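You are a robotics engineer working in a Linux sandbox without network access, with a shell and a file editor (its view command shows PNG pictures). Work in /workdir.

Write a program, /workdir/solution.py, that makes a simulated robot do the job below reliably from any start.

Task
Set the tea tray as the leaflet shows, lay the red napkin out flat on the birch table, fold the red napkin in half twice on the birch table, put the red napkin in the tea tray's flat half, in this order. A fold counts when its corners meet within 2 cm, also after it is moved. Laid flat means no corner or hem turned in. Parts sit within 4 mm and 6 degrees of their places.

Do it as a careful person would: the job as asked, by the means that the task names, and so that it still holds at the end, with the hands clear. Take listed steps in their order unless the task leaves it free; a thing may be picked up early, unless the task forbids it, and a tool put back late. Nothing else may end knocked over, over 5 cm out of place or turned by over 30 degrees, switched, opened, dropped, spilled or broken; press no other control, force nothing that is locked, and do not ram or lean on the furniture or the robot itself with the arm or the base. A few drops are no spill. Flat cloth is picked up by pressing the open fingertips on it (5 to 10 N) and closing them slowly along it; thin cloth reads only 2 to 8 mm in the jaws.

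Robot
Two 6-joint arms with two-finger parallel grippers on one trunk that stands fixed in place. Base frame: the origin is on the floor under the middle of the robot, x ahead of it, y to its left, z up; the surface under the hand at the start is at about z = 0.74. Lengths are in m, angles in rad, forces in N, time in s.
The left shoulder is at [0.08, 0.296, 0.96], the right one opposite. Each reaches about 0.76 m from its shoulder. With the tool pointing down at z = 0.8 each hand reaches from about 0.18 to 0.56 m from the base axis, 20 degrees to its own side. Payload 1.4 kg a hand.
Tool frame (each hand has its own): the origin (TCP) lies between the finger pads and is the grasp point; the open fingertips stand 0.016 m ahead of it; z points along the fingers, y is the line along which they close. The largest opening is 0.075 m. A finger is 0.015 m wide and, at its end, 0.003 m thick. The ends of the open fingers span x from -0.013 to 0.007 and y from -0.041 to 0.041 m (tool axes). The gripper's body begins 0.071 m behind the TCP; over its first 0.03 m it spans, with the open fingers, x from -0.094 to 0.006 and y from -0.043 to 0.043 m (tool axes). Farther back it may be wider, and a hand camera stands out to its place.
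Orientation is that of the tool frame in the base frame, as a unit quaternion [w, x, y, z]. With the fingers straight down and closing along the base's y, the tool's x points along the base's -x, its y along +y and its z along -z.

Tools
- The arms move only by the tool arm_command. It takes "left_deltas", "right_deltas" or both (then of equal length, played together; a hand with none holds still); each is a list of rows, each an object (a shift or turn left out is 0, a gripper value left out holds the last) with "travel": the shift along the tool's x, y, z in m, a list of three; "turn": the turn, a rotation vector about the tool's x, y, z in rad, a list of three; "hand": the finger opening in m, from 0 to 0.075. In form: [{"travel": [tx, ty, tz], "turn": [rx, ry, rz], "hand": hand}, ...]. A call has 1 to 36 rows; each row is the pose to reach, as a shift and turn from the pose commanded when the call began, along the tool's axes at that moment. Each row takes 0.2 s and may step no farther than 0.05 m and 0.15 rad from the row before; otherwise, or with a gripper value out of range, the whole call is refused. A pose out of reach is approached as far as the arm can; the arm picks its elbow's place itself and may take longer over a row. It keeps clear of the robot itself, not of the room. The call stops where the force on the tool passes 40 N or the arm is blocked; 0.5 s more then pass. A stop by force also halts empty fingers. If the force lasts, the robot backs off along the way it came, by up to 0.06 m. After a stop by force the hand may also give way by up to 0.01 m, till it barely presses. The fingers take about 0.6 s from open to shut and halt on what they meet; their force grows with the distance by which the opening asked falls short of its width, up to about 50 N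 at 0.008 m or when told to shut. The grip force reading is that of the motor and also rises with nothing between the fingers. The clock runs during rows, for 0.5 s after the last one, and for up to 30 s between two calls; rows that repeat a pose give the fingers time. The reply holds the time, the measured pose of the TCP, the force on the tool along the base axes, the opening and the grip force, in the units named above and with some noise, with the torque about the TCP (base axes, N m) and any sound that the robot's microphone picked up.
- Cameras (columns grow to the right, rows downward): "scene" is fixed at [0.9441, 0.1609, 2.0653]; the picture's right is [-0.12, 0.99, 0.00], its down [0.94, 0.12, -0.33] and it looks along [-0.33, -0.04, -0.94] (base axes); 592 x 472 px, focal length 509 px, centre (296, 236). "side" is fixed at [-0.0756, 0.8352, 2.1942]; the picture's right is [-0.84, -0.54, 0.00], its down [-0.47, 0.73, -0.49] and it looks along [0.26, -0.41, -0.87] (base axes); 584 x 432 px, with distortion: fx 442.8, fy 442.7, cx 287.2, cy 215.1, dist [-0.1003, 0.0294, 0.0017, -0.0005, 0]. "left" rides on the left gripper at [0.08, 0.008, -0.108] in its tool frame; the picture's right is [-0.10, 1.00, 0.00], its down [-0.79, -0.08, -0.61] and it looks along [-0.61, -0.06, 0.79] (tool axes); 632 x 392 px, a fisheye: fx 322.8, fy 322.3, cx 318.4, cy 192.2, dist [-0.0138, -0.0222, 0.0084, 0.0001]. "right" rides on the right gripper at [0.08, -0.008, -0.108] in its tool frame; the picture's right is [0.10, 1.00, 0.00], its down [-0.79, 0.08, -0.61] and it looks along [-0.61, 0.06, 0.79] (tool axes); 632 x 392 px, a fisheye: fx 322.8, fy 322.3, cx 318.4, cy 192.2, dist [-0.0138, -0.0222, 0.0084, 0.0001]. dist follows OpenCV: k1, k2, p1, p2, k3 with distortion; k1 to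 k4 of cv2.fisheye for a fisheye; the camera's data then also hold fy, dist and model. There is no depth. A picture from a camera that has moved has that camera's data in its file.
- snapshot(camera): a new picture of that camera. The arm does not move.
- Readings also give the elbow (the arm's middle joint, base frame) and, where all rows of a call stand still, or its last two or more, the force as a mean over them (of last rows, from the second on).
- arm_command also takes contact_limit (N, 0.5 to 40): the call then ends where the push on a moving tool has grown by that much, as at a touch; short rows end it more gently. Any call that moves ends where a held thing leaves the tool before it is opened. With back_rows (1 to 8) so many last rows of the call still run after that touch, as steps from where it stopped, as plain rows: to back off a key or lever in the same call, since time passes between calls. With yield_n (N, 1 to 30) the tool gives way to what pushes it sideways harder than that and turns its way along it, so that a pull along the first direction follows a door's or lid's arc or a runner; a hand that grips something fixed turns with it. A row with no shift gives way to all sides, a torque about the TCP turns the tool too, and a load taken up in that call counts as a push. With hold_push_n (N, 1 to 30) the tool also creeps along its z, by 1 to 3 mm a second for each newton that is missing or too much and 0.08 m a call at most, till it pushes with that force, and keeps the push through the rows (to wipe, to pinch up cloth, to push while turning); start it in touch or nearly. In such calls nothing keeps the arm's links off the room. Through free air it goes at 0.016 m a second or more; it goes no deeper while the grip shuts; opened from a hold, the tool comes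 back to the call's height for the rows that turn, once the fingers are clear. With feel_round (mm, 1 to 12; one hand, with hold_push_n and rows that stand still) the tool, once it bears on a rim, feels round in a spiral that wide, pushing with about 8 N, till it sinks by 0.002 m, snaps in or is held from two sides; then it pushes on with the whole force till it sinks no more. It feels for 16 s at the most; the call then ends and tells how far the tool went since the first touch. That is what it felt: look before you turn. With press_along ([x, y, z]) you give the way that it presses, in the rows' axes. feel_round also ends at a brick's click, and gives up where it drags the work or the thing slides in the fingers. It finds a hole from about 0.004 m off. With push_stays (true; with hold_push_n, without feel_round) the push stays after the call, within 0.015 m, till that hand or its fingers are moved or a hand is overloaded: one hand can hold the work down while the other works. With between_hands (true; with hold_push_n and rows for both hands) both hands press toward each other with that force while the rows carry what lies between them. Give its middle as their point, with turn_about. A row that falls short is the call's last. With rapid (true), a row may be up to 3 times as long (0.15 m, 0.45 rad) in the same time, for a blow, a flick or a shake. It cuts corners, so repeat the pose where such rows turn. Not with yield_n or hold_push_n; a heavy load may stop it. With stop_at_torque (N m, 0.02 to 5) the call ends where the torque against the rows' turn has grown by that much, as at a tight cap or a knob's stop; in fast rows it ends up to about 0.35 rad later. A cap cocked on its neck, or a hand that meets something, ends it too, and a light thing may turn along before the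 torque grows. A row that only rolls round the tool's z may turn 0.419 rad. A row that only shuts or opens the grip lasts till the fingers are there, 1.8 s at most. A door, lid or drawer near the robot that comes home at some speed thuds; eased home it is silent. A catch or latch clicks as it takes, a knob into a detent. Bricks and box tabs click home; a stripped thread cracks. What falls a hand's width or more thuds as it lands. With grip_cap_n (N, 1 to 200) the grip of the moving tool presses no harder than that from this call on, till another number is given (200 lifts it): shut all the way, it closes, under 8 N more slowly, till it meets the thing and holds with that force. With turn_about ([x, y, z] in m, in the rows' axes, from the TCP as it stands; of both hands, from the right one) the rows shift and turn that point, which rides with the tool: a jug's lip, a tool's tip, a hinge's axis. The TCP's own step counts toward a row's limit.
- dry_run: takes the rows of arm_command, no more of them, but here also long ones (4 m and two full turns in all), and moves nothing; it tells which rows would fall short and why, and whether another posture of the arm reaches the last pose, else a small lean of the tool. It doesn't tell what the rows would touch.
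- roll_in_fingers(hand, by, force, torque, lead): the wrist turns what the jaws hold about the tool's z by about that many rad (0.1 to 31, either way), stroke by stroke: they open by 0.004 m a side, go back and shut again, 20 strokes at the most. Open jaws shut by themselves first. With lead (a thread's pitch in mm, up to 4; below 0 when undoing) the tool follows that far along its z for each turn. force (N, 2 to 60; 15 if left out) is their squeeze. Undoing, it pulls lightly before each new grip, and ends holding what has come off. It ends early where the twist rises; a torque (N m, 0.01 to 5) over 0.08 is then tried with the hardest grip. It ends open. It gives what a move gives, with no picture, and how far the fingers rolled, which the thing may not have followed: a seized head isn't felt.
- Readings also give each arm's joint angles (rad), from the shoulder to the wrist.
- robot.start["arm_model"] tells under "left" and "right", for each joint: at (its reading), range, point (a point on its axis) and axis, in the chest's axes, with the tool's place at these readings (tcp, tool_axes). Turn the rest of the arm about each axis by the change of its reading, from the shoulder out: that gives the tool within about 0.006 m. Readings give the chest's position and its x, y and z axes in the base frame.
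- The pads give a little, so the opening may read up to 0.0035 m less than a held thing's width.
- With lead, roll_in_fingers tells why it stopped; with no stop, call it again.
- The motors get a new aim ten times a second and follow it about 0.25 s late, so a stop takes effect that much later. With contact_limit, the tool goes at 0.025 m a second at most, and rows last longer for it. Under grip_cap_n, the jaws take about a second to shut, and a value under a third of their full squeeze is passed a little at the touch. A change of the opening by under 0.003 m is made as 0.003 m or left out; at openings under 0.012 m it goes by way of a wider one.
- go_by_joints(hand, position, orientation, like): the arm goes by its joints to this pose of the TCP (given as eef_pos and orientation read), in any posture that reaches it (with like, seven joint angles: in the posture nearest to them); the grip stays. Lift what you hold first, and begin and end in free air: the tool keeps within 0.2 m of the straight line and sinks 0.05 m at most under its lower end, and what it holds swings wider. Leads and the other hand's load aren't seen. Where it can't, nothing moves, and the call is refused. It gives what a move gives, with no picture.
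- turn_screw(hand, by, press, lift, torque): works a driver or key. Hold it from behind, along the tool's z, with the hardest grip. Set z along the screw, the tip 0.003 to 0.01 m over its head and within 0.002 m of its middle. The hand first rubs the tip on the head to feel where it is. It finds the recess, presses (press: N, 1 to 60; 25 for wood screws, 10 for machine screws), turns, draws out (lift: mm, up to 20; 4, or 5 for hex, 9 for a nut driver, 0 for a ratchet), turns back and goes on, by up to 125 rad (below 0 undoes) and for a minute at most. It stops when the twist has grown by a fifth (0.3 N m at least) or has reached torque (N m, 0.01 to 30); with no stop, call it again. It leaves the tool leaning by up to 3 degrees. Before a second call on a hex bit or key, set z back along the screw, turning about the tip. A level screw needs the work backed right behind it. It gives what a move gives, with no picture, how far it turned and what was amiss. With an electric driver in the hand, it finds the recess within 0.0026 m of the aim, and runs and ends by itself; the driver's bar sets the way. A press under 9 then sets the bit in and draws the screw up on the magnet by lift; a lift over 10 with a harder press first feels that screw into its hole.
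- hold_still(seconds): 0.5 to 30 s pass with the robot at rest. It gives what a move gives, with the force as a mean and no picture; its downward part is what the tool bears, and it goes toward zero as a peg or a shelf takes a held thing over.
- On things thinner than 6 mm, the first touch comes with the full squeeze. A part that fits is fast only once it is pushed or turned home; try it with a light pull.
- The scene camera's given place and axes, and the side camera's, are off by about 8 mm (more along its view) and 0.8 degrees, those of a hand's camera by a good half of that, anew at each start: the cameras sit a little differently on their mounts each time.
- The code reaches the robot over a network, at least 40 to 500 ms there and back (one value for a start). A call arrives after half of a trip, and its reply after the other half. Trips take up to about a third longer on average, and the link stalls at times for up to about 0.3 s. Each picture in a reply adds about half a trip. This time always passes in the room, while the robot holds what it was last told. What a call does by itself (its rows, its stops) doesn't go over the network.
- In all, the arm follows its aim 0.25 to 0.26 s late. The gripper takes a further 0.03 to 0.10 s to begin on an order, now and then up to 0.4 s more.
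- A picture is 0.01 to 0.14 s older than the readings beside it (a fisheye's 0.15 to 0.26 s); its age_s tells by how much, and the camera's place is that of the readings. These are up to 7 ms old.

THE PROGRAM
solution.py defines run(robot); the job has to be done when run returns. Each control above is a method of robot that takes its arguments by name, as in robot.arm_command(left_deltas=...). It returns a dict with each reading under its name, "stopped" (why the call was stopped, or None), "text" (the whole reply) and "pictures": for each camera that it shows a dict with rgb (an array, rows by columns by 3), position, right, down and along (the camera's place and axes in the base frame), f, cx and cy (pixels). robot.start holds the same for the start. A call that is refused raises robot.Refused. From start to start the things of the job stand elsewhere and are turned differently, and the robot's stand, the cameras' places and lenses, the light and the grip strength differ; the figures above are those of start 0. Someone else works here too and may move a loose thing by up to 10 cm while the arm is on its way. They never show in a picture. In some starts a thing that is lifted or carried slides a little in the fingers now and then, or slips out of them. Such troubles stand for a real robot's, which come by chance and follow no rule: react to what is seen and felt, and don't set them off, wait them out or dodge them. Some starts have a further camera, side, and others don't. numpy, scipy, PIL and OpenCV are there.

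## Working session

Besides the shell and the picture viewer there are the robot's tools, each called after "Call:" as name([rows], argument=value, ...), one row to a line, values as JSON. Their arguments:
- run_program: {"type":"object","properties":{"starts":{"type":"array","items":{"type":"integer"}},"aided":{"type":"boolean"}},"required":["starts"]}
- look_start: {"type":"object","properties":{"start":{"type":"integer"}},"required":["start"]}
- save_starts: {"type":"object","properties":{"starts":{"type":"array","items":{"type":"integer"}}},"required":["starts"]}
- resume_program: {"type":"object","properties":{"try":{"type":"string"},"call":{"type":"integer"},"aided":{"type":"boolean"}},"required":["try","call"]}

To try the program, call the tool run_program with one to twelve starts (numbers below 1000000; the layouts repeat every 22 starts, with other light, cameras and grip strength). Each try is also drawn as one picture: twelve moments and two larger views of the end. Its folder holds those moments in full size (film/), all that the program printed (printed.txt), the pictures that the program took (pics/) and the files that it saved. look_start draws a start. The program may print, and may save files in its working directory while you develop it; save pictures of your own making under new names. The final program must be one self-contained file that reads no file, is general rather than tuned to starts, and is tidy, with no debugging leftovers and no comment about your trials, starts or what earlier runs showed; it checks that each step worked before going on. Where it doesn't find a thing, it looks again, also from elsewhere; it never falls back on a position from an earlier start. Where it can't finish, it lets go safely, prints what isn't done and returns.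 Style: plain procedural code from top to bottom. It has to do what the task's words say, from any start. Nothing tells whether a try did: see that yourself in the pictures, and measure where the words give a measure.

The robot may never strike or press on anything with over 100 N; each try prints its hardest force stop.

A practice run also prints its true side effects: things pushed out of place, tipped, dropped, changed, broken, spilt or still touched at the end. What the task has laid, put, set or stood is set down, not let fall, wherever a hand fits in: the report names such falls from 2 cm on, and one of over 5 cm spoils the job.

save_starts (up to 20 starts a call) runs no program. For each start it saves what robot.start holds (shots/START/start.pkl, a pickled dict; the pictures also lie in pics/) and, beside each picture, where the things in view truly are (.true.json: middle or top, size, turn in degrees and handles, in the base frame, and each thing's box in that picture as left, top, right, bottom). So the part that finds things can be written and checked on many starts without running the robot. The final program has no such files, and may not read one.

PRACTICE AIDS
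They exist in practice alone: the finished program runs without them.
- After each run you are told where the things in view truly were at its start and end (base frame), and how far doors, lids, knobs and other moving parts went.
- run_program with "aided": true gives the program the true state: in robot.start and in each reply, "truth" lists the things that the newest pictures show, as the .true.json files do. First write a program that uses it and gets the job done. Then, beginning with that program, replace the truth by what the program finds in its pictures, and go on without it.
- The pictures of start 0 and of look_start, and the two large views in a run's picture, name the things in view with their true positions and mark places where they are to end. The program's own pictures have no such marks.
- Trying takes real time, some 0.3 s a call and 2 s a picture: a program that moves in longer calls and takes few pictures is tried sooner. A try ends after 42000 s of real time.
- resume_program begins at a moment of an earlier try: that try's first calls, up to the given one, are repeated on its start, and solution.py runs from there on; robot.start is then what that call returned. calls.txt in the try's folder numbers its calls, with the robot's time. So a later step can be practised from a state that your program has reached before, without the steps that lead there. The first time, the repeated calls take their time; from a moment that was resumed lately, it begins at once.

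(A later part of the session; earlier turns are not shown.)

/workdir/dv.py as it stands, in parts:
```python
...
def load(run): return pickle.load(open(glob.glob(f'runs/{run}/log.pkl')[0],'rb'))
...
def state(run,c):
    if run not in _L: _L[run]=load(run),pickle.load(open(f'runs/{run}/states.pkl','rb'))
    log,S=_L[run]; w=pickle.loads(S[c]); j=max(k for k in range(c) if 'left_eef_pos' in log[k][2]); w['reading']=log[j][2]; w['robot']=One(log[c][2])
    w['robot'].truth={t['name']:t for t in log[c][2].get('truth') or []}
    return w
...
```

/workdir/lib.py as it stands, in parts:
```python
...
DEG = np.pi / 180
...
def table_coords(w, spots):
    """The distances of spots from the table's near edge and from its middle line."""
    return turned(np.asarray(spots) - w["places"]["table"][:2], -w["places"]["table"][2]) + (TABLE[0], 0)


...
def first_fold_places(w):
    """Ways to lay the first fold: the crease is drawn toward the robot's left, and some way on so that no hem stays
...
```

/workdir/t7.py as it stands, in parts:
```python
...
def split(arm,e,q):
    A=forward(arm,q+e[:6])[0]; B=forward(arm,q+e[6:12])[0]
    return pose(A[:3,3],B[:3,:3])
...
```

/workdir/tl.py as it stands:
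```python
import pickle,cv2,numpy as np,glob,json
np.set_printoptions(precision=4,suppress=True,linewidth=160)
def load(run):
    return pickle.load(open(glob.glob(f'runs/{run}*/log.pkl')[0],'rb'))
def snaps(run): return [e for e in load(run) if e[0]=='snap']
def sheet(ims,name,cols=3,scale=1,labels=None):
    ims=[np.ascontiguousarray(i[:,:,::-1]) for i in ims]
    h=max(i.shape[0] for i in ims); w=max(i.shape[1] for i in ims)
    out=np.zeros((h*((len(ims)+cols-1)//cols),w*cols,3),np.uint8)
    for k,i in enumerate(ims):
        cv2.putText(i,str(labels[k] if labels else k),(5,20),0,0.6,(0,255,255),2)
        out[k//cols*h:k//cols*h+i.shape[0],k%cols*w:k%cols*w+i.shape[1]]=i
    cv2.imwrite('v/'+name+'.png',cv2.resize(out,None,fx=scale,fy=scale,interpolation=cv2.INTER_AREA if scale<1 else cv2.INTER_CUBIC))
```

View /workdir/v/b.png

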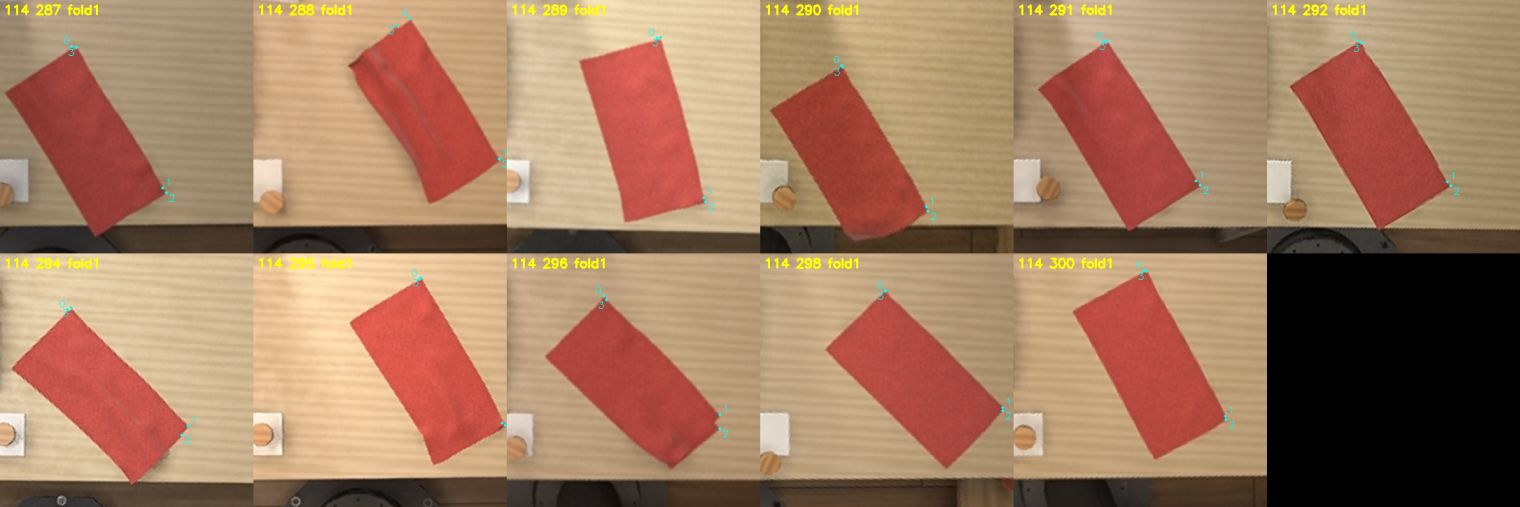

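View /workdir/v/a.png

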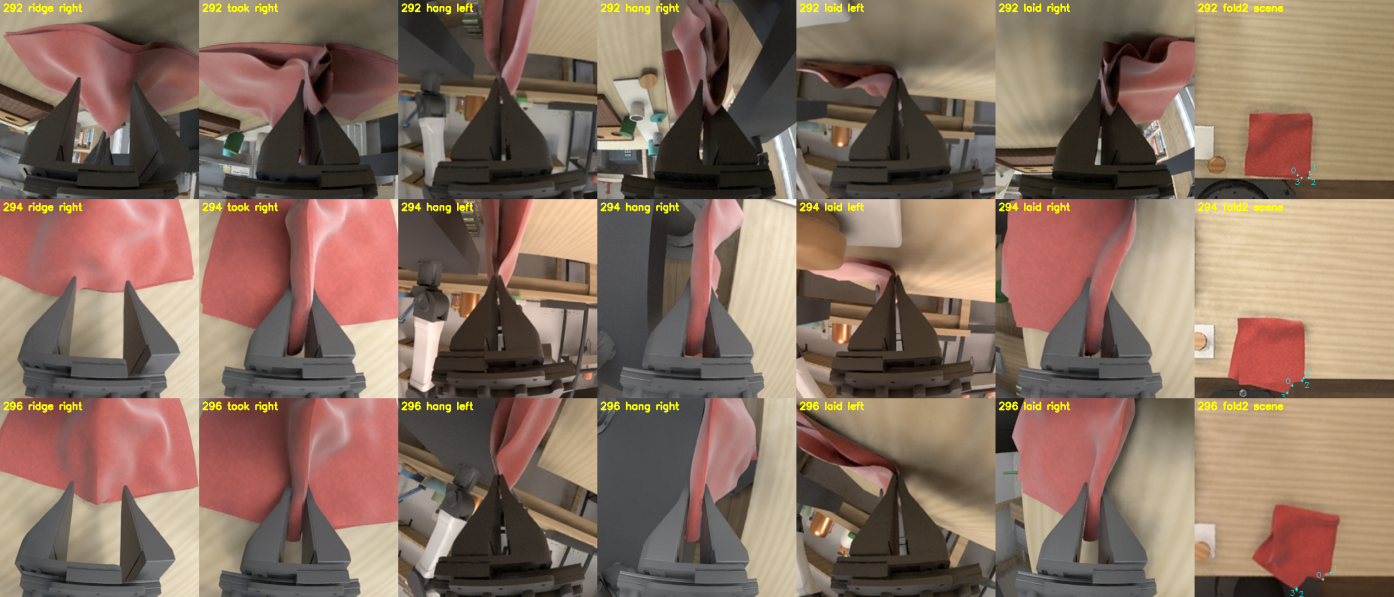

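```bash
cd /workdir && cat > t82.py <<'E'
# t82.py RUN_startK a b : calls
from dv import *
import sys
log=load(sys.argv[1])
for i in range(int(sys.argv[2]),int(sys.argv[3])):
    n,kw,r=log[i]
    if n!='arm_command': print(i,n,kw.get('camera','')); continue
    print(i,round(r['t'],1),{k[0]:(len(v),v[-1].get('hand') and round(v[-1]['hand'],4)) for k,v in kw.items() if 'deltas' in k},{k:v for k,v in kw.items() if 'deltas' not in k},'w',r['left_width'],r['right_width'],'g',r['left_grip_force'],r['right_grip_force'],'F',r['left_ft_force'],r['right_ft_force'],r['stopped'],[l[:150] for l in r['text'].split('\n') if not l.startswith(('left_','right_','chest','t:','left joints allow','right joints allow','taken','stops so far','head pan'))] or '')
E
grep -e 'SHOT.*ridge' -e 'SHOT.*took' runs/114_start29[46]/dbg.txt | cut -c1-140; python3 t82.py 114_start294 218 232 | cut -c1-260; grep -e '!!' -e 'fold -' -e FLAT runs/114_start286/dbg.txt | cut -c1-250 | head -20
```

```text
runs/114_start294/dbg.txt:SHOT 214 ridge t 458 open 0.42 top 77 sides [297, 12, 297, 6] diag [298, 296] z [1, 5, 1, 1] w [20, 448]
runs/114_start294/dbg.txt:SHOT 223 took t 473 open 0.35 top 78 sides [229, 13, 240, 6] diag [234, 234] z [2, 5, 1, 1] w [20, 120]
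runs/114_start296/dbg.txt:SHOT 211 ridge t 398 open 0.41 top 79 sides [292, 25, 303, 7] diag [310, 286] z [1, 2, 1, 1] w [20, 449]
runs/114_start296/dbg.txt:SHOT 220 took t 410 open 0.38 top 80 sides [255, 28, 275, 1] diag [276, 254] z [2, 2, 1, 1] w [20, 125]
218 466.8 {'r': (7, None)} {} w 0.002 0.0448 g 47.6 0.1 F [3.1, -3.2, -3.1] [-4.8, -0.3, 2.1] None 
219 468.4 {'r': (1, 0.022)} {} w 0.002 0.0204 g 47.9 0.2 F [1.9, -3.2, -1.8] [-8.3, -0.2, 0.3] None 
220 469.7 {'r': (1, 0.01)} {} w 0.002 0.0136 g 47.4 24.9 F [2.1, -2.7, -3.1] [7.1, 0.1, 0.5] None 
221 471.4 {'r': (1, 0.0)} {} w 0.002 0.012 g 47.7 54.2 F [2.6, -2.9, -2.5] [-12.1, -0.5, 2.3] None 
222 472.6 {'r': (1, 0.0)} {} w 0.002 0.012 g 48.1 53.7 F [2.1, -3.0, -2.3] [-11.1, -1.1, 2.4] None 
223 snapshot right
224 478.6 {'l': (21, None), 'r': (21, None)} {} w 0.002 0.0116 g 47.9 53.8 F [4.3, -6.3, -0.8] [4.6, 0.5, 0.6] None 
225 snapshot left
226 snapshot right
227 485.2 {'l': (20, None), 'r': (20, None)} {} w 0.002 0.012 g 47.6 54.0 F [-7.4, 1.8, 4.6] [-4.7, 2.6, 4.8] None 
228 snapshot left
229 snapshot right
230 489.0 {'l': (5, 0.04), 'r': (5, 0.04)} {} w 0.0396 0.04 g 0.1 0.1 F [-7.4, 3.6, 2.2] [-5.4, 1.0, 2.3] None 
231 490.4 {'l': (2, 0.0396), 'r': (2, 0.04)} {} w 0.0396 0.04 g 0.1 0.1 F [-6.6, 1.8, 1.7] [-5.0, 0.5, 2.2] None 
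  !! 23 42.8 ['stopped in row 13 (right hand): the force on the tool passed its limit at 40 N (the readings are from after the stop); the commanded pose is now the measured one']
FLAT [] 0.316 [155. 232. 176. 172.] [27. 15.  5.  8.] 32 far flat False
FLAT ['spread'] 0.428 [180. 333. 253. 172.] [ 5. 28. 73. 17.] 43 far flat False
FLAT ['comb'] 0.587 [319. 272. 158. 233.] [17. 19.  4.  6.] 15 far flat False
FLAT ['draw'] 0.778 [328. 322. 189. 282.] [10. 30.  5.  5.] 20 far flat False
FLAT ['lay'] 0.691 [215. 306. 220. 306.] [3. 6. 4. 3.] 4 far flat True
FLAT ['dip'] 0.992 [310. 307. 316. 304.] [5. 6. 8. 4.] 8 far flat True
  fold -inf None
FLAT [] 0.989 [306. 305. 313. 310.] [5. 5. 7. 4.] 6 far flat True
  fold -inf None
FLAT [] 0.988 [306. 305. 312. 312.] [6. 5. 7. 3.] 7 far flat True
  fold -inf None
FLAT [] 0.987 [305. 306. 312. 311.] [5. 4. 5. 4.] 5 far flat True
  fold -inf None
FLAT [] 0.981 [306. 307. 306. 310.] [6. 6. 6. 2.] 5 far flat True
  fold -inf None
```

```bash
cd /workdir && head -12 runs/114_start286/dbg.txt | cut -c1-220; python3 t82.py 114_start286 20 28 | cut -c1-250; sed -n '/^def calibration_poses/,/^def park/p' src/c_room.py | head -120
```

```text
RESULT variant 0 0.017
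table [ 0.6385  0.2002 -0.0046] 0.6375
board [ 0.2776 -0.1539  0.0022] 0.6704545454545454
tray [0.5212 0.3766 0.0681] 0.996268656716418
  !! 23 42.8 ['stopped in row 13 (right hand): the force on the tool passed its limit at 40 N (the readings are from after the stop); the commanded pose is now the measured one']
calibration [0.94 0.69 0.74 0.5  0.55 0.77 0.69 0.79 0.55 0.42 0.84 0.65 0.71 0.77 0.94 0.92] {'table': array([ 0.6343,  0.1702, -0.0049]), 'board': array([ 0.2721, -0.1699, -0.0035]), 'tray': array([0.5204, 0.3516, 0.06
       -0.0091,  0.0051,  0.0051]), 'right': array([-0.0186,  0.0086,  0.0013,  0.0208, -0.0146, -0.0399,  0.0201,  0.0146,  0.0022,  0.0063,  0.0047, -0.0011, -0.003 , -0.0108, -0.0011,  0.0014,  0.001 ,  0.0013,
        0.0051,  0.0033, -0.0001]), 'scene': array([-0.0056,  0.0024,  0.0049,  0.0004, -0.012 ,  0.0049]), 'side': array([0., 0., 0., 0., 0., 0.])}
SHOT 34 flat t 65 open 0.35 top 54 sides [115, 136, 248, 135] diag [249, 145] z [25, 1, 10, 1] w [752, 752]
CHECKPOINT flat0 call 34 t 65.0
FLAT [] 0.316 [155. 232. 176. 172.] [27. 15.  5.  8.] 32 far flat False
  slide 0.62 {'r': [(60, 0), (60, 0)]} {'r': [[0.11, -0.36], [0.08, -0.15]]}
20 snapshot right
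21 39.4 {'r': (7, 0.075)} {} w 0.0752 0.0736 g 0.0 0.0 F [2.8, 2.2, 0.6] [-14.3, -0.6, 33.3] None 
22 snapshot right
23 42.8 {'r': (13, 0.075)} {} w 0.0752 0.0752 g 0.0 0.0 F [1.5, 0.9, -0.3] [2.5, -1.8, 2.0] stopped in row 13 (right hand): the force on the tool passed its limit at 40 N (the readings are from after the stop); the commanded pose is now the measured 
24 snapshot right
25 45.8 {'r': (12, 0.075)} {} w 0.0752 0.0752 g 0.0 0.1 F [0.6, 0.3, 0.6] [5.3, -0.6, 1.9] None 
26 snapshot right
27 50.7 {'r': (21, 0.075)} {} w 0.0752 0.0752 g 0.1 0.2 F [-0.2, 0.2, -0.2] [-5.8, -2.2, 0.0] None 
def calibration_poses(w):
    board, tray, table = (w["places"][name] for name in ("board", "tray", "table"))
    near, right = table[0] - TABLE[0], table[1] - TABLE[1]
    looks = {"left": [(board[0] - 0.065, board[1] + 0.17, 0.96, 15, -10), (board[0] - 0.065, board[1], 0.97, 0, -10),
                      (board[0] - 0.065, board[1] - 0.19, 0.96, -15, -10), (near + 0.15, board[1] - 0.25, 0.92, -60, 15),
                      (tray[0] - 0.08, tray[1] - 0.06, 0.9, 30, 10), (tray[0] - 0.02, tray[1] + 0.12, 0.88, 15, 30),
                      (tray[0] - 0.08, tray[1] + 0.22, 0.92, -35, 10)],
             "right": [(near + 0.1, board[1] - 0.35, 0.95, 60, 0), (near + 0.2, board[1] - 0.36, 0.89, 70, 25),
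                       (near + 0.1, board[1] - 0.42, 0.92, 15, -10), (near + 0.04, right + 0.16, 0.95, -40, -15),
                       (near + 0.2, right + 0.25, 0.9, 80, 15), (near + 0.03, right + 0.25, 0.98, 30, -10)]}
    return {hand: [reachable_look(w, hand, look[:3], look[3] * DEG, look[4] * DEG) for look in looks[hand]]
            for hand in HANDS}


def calibrate(w):
    """Find the furniture, and learn from it how the cameras and the arms differ from their readings."""
    park(w)
    for _ in range(3):
        fixed = [take(w, name) for name in w["fixed"]]
        w["places"] = {}
        for name in FURNITURE:
            w["places"][name], share = find_furniture(w, fixed[0], name)
            print(name, w["places"][name], share)  #DBG
        views, fingers = {}, []
        for hand, targets in calibration_poses(w).items():
            views[hand] = []
            for target in targets:
                move(w, hand, target, grip=OPEN, rest=2)
                views[hand].append(take(w, hand))
            park(w, [hand])
            fingers.append(finger_view(w, hand, views[hand]))
            first_errors(w, hand, views[hand])
        everything = fixed[:1] + views["left"] + views["right"]
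        for view in everything:
            view["pose"] = camera_pose(w, view, w["errors"][view["name"]])
        found = adjust(w, everything, fingers, (12, 9, 7, 5, 4, 3, 2, 2))
        shares = [agreement([one])[0] for one in found]
        print("calibration", np.round(shares, 2), w["places"], w["errors"])  #DBG
        if np.mean(shares) > 0.6 and min(shares[-2:]) > 0.5:
            views[fixed[0]["name"]] = fixed[:1]
            w["table tint"] = {name: table_tint(w, views[name]) for name in views}
            return views["left"][:3] + fixed[:1]
    raise RuntimeError("the table, the drying board and the tray could not be made out")
```

```bash
cd /workdir && for s in 288 294 296 295 298; do echo == $s; grep -B16 "^FOLD1" runs/114_start$s/dbg.txt | grep -v -e look -e CHECK -e fresh -e shift -e above | sed 's/array//g; s/  */ /g' | tail -8 | cut -c1-170; done
```

```text
== 288
 pinch {'l': (0.0017, ([ 5.3, -5.2, -1.4])), 'r': (0.0017, ([ 0.2, -2.2, -0.9]))}
 taut 1 [297. 283. 273.]
SHOT 214 hang t 375 open 0.17 top 205 sides [308, 22, 302, 35] diag [316, 296] z [92, 53, 42, 79] w [20, 20]
SHOT 217 laid t 383 open 0.47 top 21 sides [313, 6, 316, 30] diag [313, 317] z [1, 7, 1, 1] w [17, 20]
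 !! 219 384.9 ['stopped in row 5 (left hand): the arm was blocked (arm near the other arm); the commanded pose is now the measured one']
 !! 221 387.4 ['right hand out of reach, approached as far as the arm can: row 3 (row 3: the arm would meet the other arm; short by 0.013 m and 0.0 rad)']
SHOT 227 fold1 t 401 open 0.49 top 25 sides [309, 6, 313, 29] diag [309, 313] z [1, 7, 1, 1] w [751, 751]
FOLD1 10:309 20:308 21:6 30:29 31:313 32:312 [135. 314. 149. 303.] 19 0.46
== 294
 press {'l': (([ 0.1, -0.5, -2.3]), 10.8, -0.1), 'r': (([-0.1, -1.3, 0.8]), 8.4, -0.1)}
 press {'l': (([ 0.1, -1. , -2.9]), 13.4, -0.1), 'r': (([-0.1, 0.2, 0.2]), 11.9, -0.2)}
 pinch {'l': (0.002, ([ 3.9, -6.1, -1.1])), 'r': (0.002, ([ 0.9, -0.8, -1.2]))}
 taut 2 [309. 291. 271.]
SHOT 173 hang t 375 open 0.14 top 195 sides [306, 22, 312, 19] diag [315, 303] z [69, 44, 42, 51] w [20, 20]
SHOT 176 laid t 382 open 0.44 top 21 sides [313, 21, 315, 8] diag [317, 311] z [1, 5, 1, 1] w [20, 20]
SHOT 186 fold1 t 404 open 0.5 top 17 sides [311, 20, 313, 8] diag [315, 308] z [1, 4, 1, 1] w [744, 748]
FOLD1 10:310 20:314 21:20 30:8 31:308 32:313 [141. 311. 152. 316.] 11 0.481
== 296
 press {'l': (([-1.6, 1.6, -0.7]), 7.9, -0.4), 'r': (([-1.9, -0.5, -1.4]), 9.7, 0.5)}
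 press {'l': (([-1.5, 1.8, -1.1]), 10.5, -0.4), 'r': (([-2. , -0.8, -1.9]), 14.0, 0.4)}
 pinch {'l': (0.0023, ([ 0.1, 2.2, -1.1])), 'r': (0.002, ([ 2.8, 0.4, -1.2]))}
 taut 2 [306. 284. 265.]
SHOT 172 hang t 333 open 0.15 top 193 sides [312, 33, 317, 39] diag [333, 299] z [62, 48, 64, 50] w [23, 20]
SHOT 175 laid t 339 open 0.49 top 24 sides [309, 24, 319, 8] diag [327, 301] z [1, 3, 1, 1] w [20, 20]
SHOT 184 fold1 t 354 open 0.51 top 28 sides [309, 25, 319, 9] diag [327, 301] z [1, 2, 1, 1] w [749, 749]
FOLD1 10:309 20:327 21:25 30:8 31:300 32:318 [151. 324. 156. 312.] 15 0.496
== 295
 press {'l': (([-1.6, 2.1, -1.4]), 9.9, -0.5), 'r': (([-1.1, -1.6, -2.8]), 8.1, 0.4)}
 press {'l': (([-2. , 1.7, -2.1]), 13.1, -0.5), 'r': (([-1.2, -0.8, -3.2]), 11.1, 0.4)}
 pinch {'l': (0.0021, ([ 2. , -0.6, -1.3])), 'r': (0.002, ([-0.4, -3.1, -1.1]))}
 taut 2 [306. 290. 269.]
SHOT 157 hang t 278 open 0.14 top 203 sides [301, 18, 307, 28] diag [314, 295] z [75, 52, 45, 51] w [21, 20]
SHOT 160 laid t 284 open 0.46 top 23 sides [311, 12, 316, 7] diag [317, 310] z [5, 11, 1, 1] w [22, 20]
SHOT 170 fold1 t 302 open 0.51 top 11 sides [308, 12, 315, 6] diag [314, 309] z [5, 11, 1, 1] w [750, 750]
FOLD1 10:308 20:313 21:11 30:5 31:309 32:315 [144. 315. 156. 311.] 11 0.49
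== 298
 press {'l': (([-1.7, 1.3, -2.5]), 10.0, -0.3), 'r': (([-0.8, -0.7, -0.7]), 6.9, 0.4)}
 press {'l': (([-1.7, 1.1, -3.1]), 13.6, -0.4), 'r': (([-0.5, -1.2, -1. ]), 8.7, 0.1)}
 pinch {'l': (0.0021, ([ 1.6, -0.2, -1.6])), 'r': (0.0019, ([ 1.2, -1.9, -1.4]))}
 taut 2 [310. 294. 273.]
SHOT 156 hang t 309 open 0.16 top 194 sides [311, 16, 313, 36] diag [319, 307] z [66, 51, 44, 46] w [21, 19]
SHOT 159 laid t 315 open 0.5 top 18 sides [308, 6, 310, 2] diag [312, 307] z [1, 5, 1, 1] w [19, 19]
SHOT 169 fold1 t 335 open 0.53 top 7 sides [308, 6, 311, 1] diag [312, 308] z [1, 4, 1, 1] w [748, 750]
FOLD1 10:308 20:311 21:5 30:1 31:307 32:311 [156. 311. 156. 317.] 3 0.509
```

```bash
cd /workdir && python3 - <<'E'
from dv import *
import dv
log=load('114_start286')
print(np.array(log[0][2]['arm_model']['right']['range']).T)
for i in (15,17,19,21,23,25):
    r=log[i][2]
    if 'right_eef_pos' in r: print(i,r['right_eef_pos'],r['right_joint angles'],r['right_elbow'],r['right_ft_force'],r['right_moment'])
for run in sorted(glob.glob('runs/11[234]_start*')):
    lg=load(run[5:]); print(run[5:],[(lg[i][2]['right_joint angles'][4],lg[i][2]['right_ft_force'][2]) for i in (21,) if 'right_ft_force' in lg[i][2]],end='; ')
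c=[int(l.split()[1]) for l in open('runs/114_start286/dbg.txt') if l.startswith('SHOT') and l.split()[2]=='flat'][-1]
w=state('114_start286',c); print(); print(w['errors']['left'],w['errors']['right'],w['places'])
P=first_fold_places(w); print(len(P),[ (round(p[0],2),np.round(table_coords(w,p[1]),2).tolist(),round(p[2]/DEG)) for p in sorted(P,key=lambda p:-p[0])[:6]])
E
sed -n '/^def reachable_look/,/^def calibration_poses/p' src/c_room.py; sed -n 1,110p src/c_room.py | grep -n -A12 "def plate_clearance\|^def park\|^def high_route\|^def travel"
```

```text
[[-2.5831 -1.5359  0.      0.0349 -1.5359  0.0349 -2.0595]
 [ 3.0194  2.0595  0.      3.0543  1.5359  3.1067  2.0595]]
19 [0.3364, -0.5027, 0.9511] [-0.503, 0.274, 0.0, 1.628, 1.244, 1.576, -1.538] [0.14, -0.3441, 1.214] [-4.5, 1.0, -1.3] [0.01, 0.02, -0.08]
21 [0.3949, -0.5166, 0.9129] [-0.593, 0.703, 0.0, 1.134, 1.517, 1.272, -1.751] [0.2179, -0.4069, 1.1611] [-14.3, -0.6, 33.3] [-0.84, -0.93, -0.42]
23 [0.3657, -0.5565, 0.9211] [-0.613, 0.674, 0.0, 1.164, 1.356, 1.564, -0.913] [0.211, -0.406, 1.166] [2.5, -1.8, 2.0] [-0.22, 0.06, -0.05]
25 [0.2822, -0.2395, 0.9538] [0.009, 0.103, 0.0, 1.89, 1.314, 1.379, 0.668] [0.1069, -0.3, 1.223] [5.3, -0.6, 1.9] [-0.05, 0.04, 0.08]
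112_start242 [(0.805, 1.6)]; 112_start243 [(1.058, -2.1)]; 112_start244 [(0.778, 1.7)]; 112_start245 [(0.752, 2.6)]; 112_start246 [(1.073, 1.4)]; 112_start248 [(0.958, -2.1)]; 112_start250 [(0.881, -0.9)]; 112_start252 [(0.869, 3.4)]; 112_start254 [(0.944, -2.5)]; 112_start255 [(0.873, 2.5)]; 112_start256 [(1.045, -1.5)]; 112_start258 [(0.846, 0.3)]; 113_start247 [(1.114, -1.3)]; 113_start249 [(0.979, -0.5)]; 113_start251 [(0.764, 2.0)]; 113_start253 [(0.998, -1.6)]; 113_start257 [(0.773, 1.8)]; 113_start259 [(0.808, 2.3)]; 113_start260 [(0.707, 2.9)]; 113_start261 [(1.04, -1.7)]; 113_start262 [(0.826, 3.2)]; 113_start263 [(0.894, 2.6)]; 113_start264 [(0.738, 0.0)]; 113_start277 [(0.899, 3.1)]; 114_start286 [(1.517, 33.3)]; 114_start287 [(1.1, -1.8)]; 114_start288 [(0.754, -1.2)]; 114_start289 [(0.749, 2.4)]; 114_start290 [(1.079, 0.8)]; 114_start291 [(1.145, -1.4)]; 114_start292 [(0.904, 1.2)]; 114_start294 [(0.86, 3.3)]; 114_start295 [(0.799, 2.3)]; 114_start296 [(0.785, 1.2)]; 114_start298 [(0.848, 2.8)]; 114_start300 [(0.967, -2.1)]; 
[ 0.0052  0.0241  0.0177 -0.0611  0.0161 -0.0426  0.0025  0.0256  0.0096 -0.0067 -0.0004  0.0079  0.0023 -0.0111 -0.0003 -0.0039 -0.0002 -0.0014 -0.0091  0.0051  0.0051] [-0.0186  0.0086  0.0013  0.0208 -0.0146 -0.0399  0.0201  0.0146  0.0022  0.0063  0.0047 -0.0011 -0.003  -0.0108 -0.0011  0.0014  0.001   0.0013  0.0051  0.0033 -0.0001] {'table': array([ 0.6343,  0.1702, -0.0049]), 'board': array([ 0.2721, -0.1699, -0.0035]), 'tray': array([0.52  , 0.3519, 0.0603])}
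0 []
def reachable_look(w, hand, position, azimuth, lean):
    """A pose to look from: the one asked for, leaned farther out and drawn in as the arm needs."""
    position = np.array(position, float)
    for _ in range(12):
        for extra in (0, 5 * DEG, 10 * DEG, 15 * DEG):
            target = pose(position, tool(azimuth, lean + extra))
            if joint_room(w, hand, target) > 0.08:
                return target
        position[:2] -= 0.02 * unit(position[:2] - w["arms"][hand]["base"][:2])
    return target


def park(w, hands=HANDS):
    """Take hands up and out to their own sides."""
    rests = {hand: pose((0.22, side * 0.46, 1.0), tool(side * 45 * DEG, 0)) for hand, side in zip(HANDS, (1, -1))}
    return go_high(w, {hand: rests[hand] for hand in hands}, OPEN, 0.92)


def calibration_poses(w):
```

```bash
cd /workdir && sed -n '1,/^def reachable_look/p' src/c_room.py | head -150; ls runs/114_start286/pics | head -5
```

```text
# ---------------------------------------------------------------- table, drying board and tray

TABLE = np.array([0.4, 0.6])             # half sizes
BOARD = np.array([0.039, 0.2495])
TRAY = np.array([0.1094, 0.1854])
BOARD_TOP = 0.008
TRAY_FLOOR, TRAY_INSERT, TRAY_RIM = 0.005, 0.0143, 0.021
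TRAY_INSIDE = np.array([0.104, 0.1798])
INSERT_EDGE = 0.0266                       # the flat half lies to the right of this line
RECESSES = {"mint tea tin": (0.0525, 0.1408, 0.0254), "sugar pot": (0.0524, 0.0613, 0.0224),
            "tea cup": (-0.0521, 0.1048, 0.0294)}
FURNITURE = ("table", "board", "tray")


def box_outline(half, height, eye, step, counts, inset):
    """The silhouette of a flat box: its foot on the sides that face the eye, its top on the others."""
    edges = []
    for axis in (0, 1):
        for side in (-1, 1):
            outward, along = side * np.eye(3)[axis], np.eye(3)[1 - axis] * (half[1 - axis] - inset)
            middle = outward * half[axis] + UP * (0 if side * eye[axis] > half[axis] else height)
            edges.append(edge(middle - along, middle + along, outward, step, counts[axis]))
    return np.vstack(edges)


def furniture_outline(name, eye):
    """The outline of the table, board or tray in its own frame, for an eye given in that frame."""
    if name == "table":
        return box_outline(TABLE, 0, eye, -BRIGHTER, (50, 30), 0.02)
    if name == "board":
        return box_outline(BOARD, BOARD_TOP, eye, (0.3, 0.0, -1.0), (36, 8), 0.008)
    edges = [ring((x, y, TRAY_INSERT), radius, BRIGHTER) for x, y, radius in RECESSES.values()]
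    edges.append(edge((-0.09, INSERT_EDGE, TRAY_INSERT), (0.09, INSERT_EDGE, TRAY_INSERT), (0, 1, 0), BRIGHTER))
    for side in (-1, 1):
        x, z = side * TRAY_INSIDE[0], TRAY_RIM if side * eye[0] > TRAY_INSIDE[0] else TRAY_INSERT
        edges.append(edge((x, 0.035, z), (x, 0.165, z), (-side, 0, 0), BRIGHTER, 16))
    y, z = TRAY_INSIDE[1], TRAY_RIM if eye[1] > TRAY_INSIDE[1] else TRAY_INSERT
    edges.append(edge((-0.09, y, z), (0.09, y, z), (0, -1, 0), BRIGHTER, 16))
    return np.vstack(edges + [box_outline(TRAY, TRAY_RIM, eye, BRIGHTER, (24, 14), 0.015)])


def room_outline(places, camera, names=FURNITURE):
    frames = {name: on_table(places[name]) for name in names}
    return np.vstack([placed(frame, furniture_outline(name, apply(inverse(frame), camera[:3, 3])))
                      for name, frame in frames.items()])


def search_furniture(view, name, around, ranges, blur):
    """The best place (x, y, yaw) of the table, board or tray in a picture, among those round a given one."""
    best = (-np.inf, None)
    shifts = grid(*ranges[:2])
    for (yaw,) in grid(ranges[2]):
        place = np.add(around, (0, 0, yaw))
        outline = room_outline({name: place}, view["pose"], [name])[::2]
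        scores = match_scores(view, outline, outline[:, :3] + np.c_[shifts, 0 * shifts[:, 0]][:, None], blur)
        if scores.max() > best[0]:
            best = (scores.max(), place + np.r_[shifts[scores.argmax()], 0])
    return best[1]


def fit_furniture(view, name, place):
    """Refine the place of the table, board or tray in one picture; also tells how well it fits."""
    def model(x):
        return view["pose"], room_outline({name: x}, view["pose"], [name]), []

    place, _, found = fit(place, np.array([0.02, 0.02, 0.1]), [(view, range(3), model)], (5, 4, 3, 2, 2))
    return place, agreement(found)[0]


def find_furniture(w, view, name):
    """Look for the table, board or tray anywhere before the robot."""
    if name == "table":
        around, ranges = (0.65, 0.0, 0), ((0.3, 0.012), (0.4, 0.012), (9 * DEG, 1.5 * DEG))
    else:
        around = w["places"]["table"] + (-0.15, 0, 0)
        ranges = ((0.24, 0.008), (0.4, 0.008), (36 * DEG if name == "tray" else 12 * DEG, 3 * DEG))
    place = search_furniture(view, name, around, ranges, 2.0)
    place = search_furniture(view, name, place, ((0.012, 0.003), (0.012, 0.003), (3 * DEG, DEG)), 1.0)
    return fit_furniture(view, name, place)


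# ---------------------------------------------------------------- calibration

def finger_outline(width):
    """The fingertips as their own camera sees them, in the tool frame."""
    back = np.linspace(0.05, 1, 14)
    z, edges = TIP - 0.036 * back, []
    for side in (-1, 1):
        outer = np.c_[0.007 + 0 * z, side * (width / 2 + 0.0014 + 0.0046 * back + 0.0027 * back ** 2), z]
        inner = np.c_[-0.0056 - 0.0262 * back, side * width / 2 + 0 * z, z]
        end = np.array([0.0047, side * (width / 2 + 0.001), TIP])
        edges += [outline_of(outer, unit(np.gradient(outer, axis=0)), (0, side, 0), BRIGHTER),
                  outline_of(inner, unit(np.gradient(inner, axis=0)), (0, -side, 0), BRIGHTER),
                  edge(end - (0, 0.0004, 0), end + (0, 0.0004, 0), (0.8, 0, 0.6), BRIGHTER, 4)]
    return np.vstack(edges)


def finger_view(w, hand, views):
    """The mean of a hand's pictures, in which only its fingers stay sharp; sets the camera's seat by them."""
    view = dict(views[0], rgb=np.mean([v["rgb"] for v in views], 0), free=np.ones_like(views[0]["free"]), blurred={})
    outline, mount = finger_outline(view["openings"][hand]), w["mounts"][hand]
    shifts = grid((0.012, 0.001), (0.012, 0.001), (0.018, 0.002))
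    scores = match_scores(view, outline, outline[:, :3] - (shifts @ mount[:3, :3].T)[:, None], 1.5, mount)
    w["errors"][hand][15:] = np.r_[shifts[scores.argmax()], 0, 0, 0]
    return view


def rough_turn(w, view):
    """The turn of a hand camera about its own place that best lays the room's outline on the picture."""
    camera = view["pose"]
    for limit, step, blur in ((9 * DEG, 1.5 * DEG, 5.0), (1.5 * DEG, 0.5 * DEG, 2.0)):
        outline = room_outline(w["places"], camera)[::2]
        turns = Rotation.from_rotvec(grid((limit, step), (limit, step), (limit, step))).as_matrix()
        candidates = (outline[:, :3] - camera[:3, 3]) @ turns + camera[:3, 3]
        best = turns[match_scores(view, outline, candidates, blur, camera).argmax()]
        camera = pose(camera[:3, 3], best @ camera[:3, :3])
    return camera


def adjust(w, views, fingers, reaches):
    """Fit the arms' and cameras' errors and the furniture's places to all pictures at once."""
    blocks = {name: (w["places"][name], w["places"][name], np.array([0.05, 0.05, 0.1])) for name in FURNITURE}
    for name, errors in w["errors"].items():
        sigma = ARM_SIGMA if name in HANDS else np.r_[0.008, 0.008, 0.016, [0.014] * 3]
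        blocks[name] = (errors, 0 * errors, sigma)
    ends = np.cumsum([len(block[0]) for block in blocks.values()])
    where = {name: np.arange(end - len(blocks[name][0]), end) for name, end in zip(blocks, ends)}

    def room_model(view):
        def model(x):
            camera = camera_pose(w, view, x[where[view["name"]]])
            return camera, room_outline({name: x[where[name]] for name in FURNITURE}, camera), []
        return view, np.r_[np.arange(9), where[view["name"]]], model

    def finger_model(view):
        hand = view["name"]
        outline = np.tile(finger_outline(view["openings"][hand]), (3, 1))
        return view, where[hand][15:], lambda x: (w["mounts"][hand] @ small_motion(x[where[hand][15:]]), outline, [])

    x, expected, sigma = (np.concatenate(part) for part in zip(*blocks.values()))
    models = [room_model(view) for view in views] + [finger_model(view) for view in fingers]
    x, _, found = fit(x, sigma, models, reaches, expected)
    w["places"].update({name: x[where[name]] for name in FURNITURE})
    w["errors"].update({name: x[where[name]] for name in w["errors"]})
    for view in views:
        view["pose"] = camera_pose(w, view, w["errors"][view["name"]])
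        view["free"] = free_area(w, view)
    return found

000_left.json
000_left.png
000_right.json
000_right.png
000_scene.json
```

```bash
cd /workdir && cat src/b_vision.py
```

```text
# ---------------------------------------------------------------- cameras

def stated_pose(picture):
    axes = np.transpose([picture["right"], picture["down"], picture["along"]])
    return pose(picture["position"], Rotation.from_matrix(axes).as_matrix())


def take(w, name):
    """A new picture, with its lens and what is needed to work out where it was taken from."""
    picture = w["robot"].snapshot(camera=name)["pictures"][name]
    view = {"name": name, "rgb": picture["rgb"].astype(np.float32), "stated": stated_pose(picture),
            "focal": np.array([picture["f"], picture.get("fy", picture["f"])]),
            "centre": np.array([picture["cx"], picture["cy"]]) - 0.5,
            "dist": picture.get("dist"), "fisheye": picture.get("model") == "fisheye", "blurred": {},
            "joints": {hand: joints_now(w, hand) for hand in HANDS},
            "openings": {hand: opening(w, hand) for hand in HANDS}}
    view["pose"] = camera_pose(w, view, w["errors"][name])
    view["free"] = free_area(w, view)
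    return view


def camera_pose(w, view, errors):
    name = view["name"]
    if name in HANDS:
        return correction(w["arms"][name], errors, view["joints"][name]) @ view["stated"] @ small_motion(errors[15:])
    return view["stated"] @ small_motion(errors)


def lens(view, local):
    """Pixels of points that are given in the camera's own axes."""
    x, y, z = local[..., 0], local[..., 1], local[..., 2]
    k = view["dist"]
    if view["fisheye"]:
        radius = np.hypot(x, y) + 1e-12
        angle = np.arctan2(radius, z)
        a2 = np.minimum(angle * angle, 2.2)
        scale = angle * (1 + a2 * (k[0] + a2 * (k[1] + a2 * (k[2] + a2 * k[3])))) / radius
        x, y = x * scale, y * scale
    else:
        x, y = x / np.maximum(z, 0.01), y / np.maximum(z, 0.01)
        if k is not None:
            r2 = np.minimum(x * x + y * y, 1.5)
            scale = 1 + r2 * (k[0] + r2 * (k[1] + r2 * k[4]))
            x, y = (x * scale + 2 * k[2] * x * y + k[3] * (r2 + 2 * x * x),
                    y * scale + 2 * k[3] * x * y + k[2] * (r2 + 2 * y * y))
    return np.stack([x, y], -1) * view["focal"] + view["centre"]


def project(view, points, camera=None):
    return lens(view, apply(inverse(view["pose"] if camera is None else camera), points))


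def sample(image, pixels):
    """Image values at any array of pixels; zero outside the picture."""
    shape = pixels.shape[:-1]
    flat = np.clip(pixels.reshape(-1, 2), -9, 9999).astype(np.float32)
    grid = np.vstack([flat, np.zeros((1000 - len(flat) % 1000, 2), np.float32)]).reshape(-1, 1000, 2)
    values = cv2.remap(image, grid, None, cv2.INTER_LINEAR)
    return values.reshape((-1,) + image.shape[2:])[:len(flat)].reshape(shape + image.shape[2:])


def box_corners(xs, ys, zs):
    return np.array([(x, y, z) for x in xs for y in ys for z in zs], float)


def hand_solids(width):
    """Convex pieces of the gripper in the tool frame: two fingers, the body, the camera on its stalk."""
    fingers = [np.vstack([box_corners((-0.006, 0.007), (inner, inner + side * 0.003), (TIP,)),
                          box_corners((-0.032, 0.007), (inner, inner + side * 0.009), (-0.02,)),
                          box_corners((-0.088, 0.007), (inner, inner + side * 0.027), (-0.062,))])
               for side, inner in ((-1, -width / 2), (1, width / 2))]
    pieces = [finger[part] for finger in fingers for part in (slice(0, 8), slice(4, 12))]
    return pieces + [box_corners((-0.094, 0.008), (-0.05, 0.05), (-0.062, -0.1))]


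def paint_out(mask, view, camera, points):
    """Clear from a mask the picture of a convex solid."""
    shares = np.linspace(0, 1, 6)[:, None, None, None]
    local = apply(inverse(camera), (points[:, None] * shares + points[None] * (1 - shares)).reshape(-1, 3))
    local = local[local[:, 2] > 0.005]
    if len(local):
        cv2.fillConvexPoly(mask, cv2.convexHull(np.clip(lens(view, local), -3000, 3000).astype(np.int32)), 0)


def free_area(w, view, fingers=True):
    """1 where the picture shows the room, 0 where the robot or the lens's rim is in the way."""
    mask = np.ones(view["rgb"].shape[:2], np.uint8)
    if view["fisheye"]:
        rows, columns = np.indices(mask.shape)
        mask[np.hypot(columns - view["centre"][0], rows - view["centre"][1]) > view["focal"][0]] = 0
    for hand in HANDS:
        tip, places = forward(w["arms"][hand], view["joints"][hand] + w["errors"][hand][:6])
        if hand == view["name"]:
            for solid in hand_solids(view["openings"][hand])[0 if fingers else -1:]:
                paint_out(mask, view, w["mounts"][hand] @ small_motion(w["errors"][hand][15:]), solid)
            continue
        stalk = box_corners((0.0, 0.105), (-0.022, 0.022), (-0.1, -0.135))
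        for solid in hand_solids(view["openings"][hand]) + [stalk]:
            paint_out(mask, view, view["pose"], apply(tip, solid))
        ball = 0.05 * unit(box_corners((-1, 0, 1), (-1, 0, 1), (-1, 0, 1)))[::2]
        chain = np.vstack([places[1:], apply(tip, (-0.044, 0, -0.1))])
        for a, b in zip(chain, chain[1:]):
            paint_out(mask, view, view["pose"], np.vstack([a + ball, b + ball]))
    margin = 9 if view["name"] in HANDS else 5
    return cv2.erode(mask, np.ones((margin, margin), np.uint8), borderValue=0).astype(np.float32)


# ---------------------------------------------------------------- fitting outlines to pictures
# An outline is an array with one row per point: place (3), direction of the edge (3), outward
# direction (3), and the colour step that is expected on going outward (3; zeros for any step).

GAMMA = 2.2                                # a lens blurs light, so edges are placed in light, not in pixel values
ANY = (0, 0, 0)
BRIGHTER = np.array([0.5, 0.5, 0.0])


def outline_of(points, along, outward, step):
    return np.hstack([np.broadcast_to(np.asarray(a, float), np.shape(points)) for a in (points, along, outward, step)])


def edge(a, b, outward, step, count=24):
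    return outline_of(np.linspace(a, b, count), unit(np.subtract(b, a)), outward, step)


def spokes(count):
    angles = np.arange(count) * 2 * np.pi / count
    return np.stack([np.cos(angles), np.sin(angles), 0 * angles], 1)


def ring(centre, radius, step, count=40):
    outward = spokes(count)
    return outline_of(centre + radius * outward, outward[:, [1, 0, 2]] * (-1, 1, 0), outward, step)


def placed(matrix, outline):
    turn = matrix[:3, :3].T
    return np.hstack([apply(matrix, outline[:, :3]), outline[:, 3:6] @ turn, outline[:, 6:9] @ turn, outline[:, 9:]])


def in_picture(view, camera, outline):
    """Pixels of an outline, and its outward normals in the picture."""
    points = outline[:, :3]
    pixels, ahead, outside = project(view, [points, points + 1e-4 * outline[:, 3:6], points + 1e-4 * outline[:, 6:9]],
                                     camera)
    normals = unit((ahead - pixels)[:, ::-1] * (1, -1))
    return pixels, normals * np.where(np.sum((outside - pixels) * normals, 1) < 0, -1, 1)[:, None]


def hidden(points, eye, drums):
    """Which points are hidden from the eye by drums, each given as (pose, radius, foot, top)."""
    covered = np.zeros(len(points), bool)
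    for frame, radius, foot, top in drums:
        start = apply(inverse(frame), points)
        ray = apply(inverse(frame), eye) - start + 1e-9
        square, dot = np.sum(ray[:, :2] ** 2, 1), np.sum(start[:, :2] * ray[:, :2], 1)
        root = np.sqrt(np.maximum(dot ** 2 - square * (np.sum(start[:, :2] ** 2, 1) - (radius - 0.0002) ** 2), 0))
        levels = np.sort((np.array([[foot + 0.0002], [top - 0.0002]]) - start[:, 2]) / ray[:, 2], 0)
        covered |= (np.maximum(np.maximum((-dot - root) / square, levels[0]), 0)
                    < np.minimum(np.minimum((-dot + root) / square, levels[1]), 1))
    return covered


def step_strength(steps, expected):
    """How well colour steps (points, ..., 3) agree with the steps expected at those points."""
    expected = expected.reshape((len(expected),) + (1,) * (steps.ndim - 2) + (3,))
    return np.where(expected.any(-1), np.sum(steps * expected, -1), np.linalg.norm(steps, axis=-1) / 1.7)


def find_edges(image, pixels, normals, expected, reach):
    """Offsets along the normals to the best edges within `reach` pixels, and the edges' strengths."""
    offsets = np.arange(-reach - 1.5, reach + 1.51, 0.5)
    line = pixels[:, None] + offsets[None, :, None] * normals[:, None]
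    sideways = (normals[:, ::-1] * (1, -1))[:, None]
    light = (sample(image, np.array([line - sideways, line, line + sideways])) ** GAMMA).mean(0) + 100
    profile = light * light.mean(1, keepdims=True) ** (1 / GAMMA - 1) / GAMMA
    strength, offsets = step_strength(profile[:, 4:] - profile[:, :-4], expected), offsets[3:-3]
    before, here, after = strength[:, :-2], strength[:, 1:-1], strength[:, 2:]
    merit = np.where((here >= before) & (here > after), np.sqrt(np.maximum(here, 0)), 0)
    best = np.arange(len(pixels)), np.argmax(merit * np.exp(-0.5 * (offsets / (0.8 * reach)) ** 2), 1)
    bend = np.minimum(before[best] - 2 * here[best] + after[best], -1e-6)
    fine = np.clip(0.25 * (before[best] - after[best]) / bend, -0.25, 0.25)
    return offsets[best[1]] + fine, merit[best] ** 2


def fit(x, sigma, models, reaches, expected=None):
    """Adjust parameters x until outlines lie on the edges in their pictures.

    Each model is (view, indices of the parameters it uses, function of x that gives the camera's pose, the
    outline and the drums that may hide it). Returns x, its covariance, and for each model which points
    were looked for and which of them were found.
    """
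    expected = x if expected is None else expected
    for reach in reaches:
        systems = []
        for view, used, model in models:
            camera, outline, drums = model(x)
            pixels, normals = in_picture(view, camera, outline)
            seen = ~hidden(outline[:, :3], camera[:3, 3], drums) & (sample(view["free"], pixels) > 0.99)
            offsets, strengths = find_edges(view["rgb"], pixels, normals, outline[:, 9:], reach)
            slopes = np.zeros((len(pixels), len(x)))
            for index in used:
                camera, outline, _ = model(x + 1e-6 * (np.arange(len(x)) == index))
                slopes[:, index] = np.sum((project(view, outline[:, :3], camera) - pixels) * normals, 1) / 1e-6
            systems.append((slopes, offsets, seen * np.clip((strengths - 3) / 12, 0, 1), seen))
        slopes, offsets, weights, _ = (np.concatenate(part) for part in zip(*systems))
        change = np.zeros(len(x))
        for spread in (0.7, 0.45, 0.3, 0.2, 0.2):
            trust = weights / (1 + ((offsets - slopes @ change) / (spread * reach)) ** 2) ** 2
            normal = slopes.T @ (slopes * trust[:, None]) + np.diag(sigma ** -2.0)
            change = np.linalg.solve(normal, slopes.T @ (offsets * trust) + (expected - x) / sigma ** 2)
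        x = x + change
    found = [(seen, (weights > 0.25) & (np.abs(offsets - slopes @ change) < 0.9))
             for slopes, offsets, weights, seen in systems]
    return x, np.linalg.inv(normal), found


def agreement(found):
    """The share of the points looked for that were found, and their number."""
    hits = sum(int(good.sum()) for _, good in found)
    return hits / max(1, sum(int(seen.sum()) for seen, _ in found)), hits


def match_scores(view, outline, candidates, blur, camera=None):
    """How well an outline fits at each set of candidate points (candidates, points, 3)."""
    camera = view["pose"] if camera is None else camera
    if blur not in view["blurred"]:
        view["blurred"][blur] = np.log(cv2.GaussianBlur(view["rgb"], (0, 0), blur) + 20)
    normals = 1.3 * blur * in_picture(view, camera, outline)[1]
    pixels = project(view, candidates, camera)
    steps = sample(view["blurred"][blur], pixels + normals) - sample(view["blurred"][blur], pixels - normals)
    strength = np.clip(step_strength(steps.swapaxes(0, 1), outline[:, 9:]).T, -0.1, 0.25)
    free = cv2.erode(view["free"], np.ones((int(2 * blur) + 1,) * 2, np.uint8), borderValue=0)
    return np.sum(strength * sample(free, pixels), 1)


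def edge_maps(view, reach):
    """For twelve directions: how near each pixel is to an edge that faces that way (1: on it, 0: out of reach)."""
    if "edges" not in view:
        image = cv2.GaussianBlur(16 * np.sqrt(view["rgb"] + 4), (0, 0), 1.3)
        slopes = np.array([cv2.Sobel(image, -1, 1, 0), cv2.Sobel(image, -1, 0, 1)])
        dx, dy = np.take_along_axis(slopes, np.hypot(*slopes).argmax(-1)[None, :, :, None], -1)[..., 0]
        edges, facing = cv2.Canny(np.int16(dx), np.int16(dy), 9, 18, L2gradient=True) > 0, np.arctan2(dy, dx)
        view["edges"] = np.array([cv2.distanceTransform(np.uint8(~edges | (np.abs(np.sin(facing - angle)) > 0.28)), cv2.DIST_L2, 3)
                                  for angle in np.arange(12) * np.pi / 12])
    return np.maximum(1 - view["edges"] / reach, 0) * view["free"]


def grid(*ranges):
    """All combinations of values from -limit to limit, for ranges given as (limit, step)."""
    axes = [np.arange(-round(limit / step), round(limit / step) + 1) * step for limit, step in ranges]
    return np.stack(np.meshgrid(*axes, indexing="ij"), -1).reshape(-1, len(ranges))


def top_view(view, image, xs, ys, height=0.0):
    """An image of a view redrawn on a level plane; rows run along xs and columns along ys."""
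    x, y = np.meshgrid(xs, ys, indexing="ij")
    return sample(image, project(view, np.stack([x, y, np.full_like(x, TABLE_Z + height)], -1)))



def chroma(rgb):
    """Redness and blueness, whatever the brightness."""
    logs = np.log(rgb + 10)
    return logs[..., [0, 2]] - logs[..., 1:2]


def tints(w, view):
    """A picture's colours beside that of the table top."""
    if "tints" not in view:
        view["tints"] = chroma(cv2.GaussianBlur(view["rgb"], (0, 0), 0.8)) - w["table tint"][view["name"]]
    return view["tints"]
```

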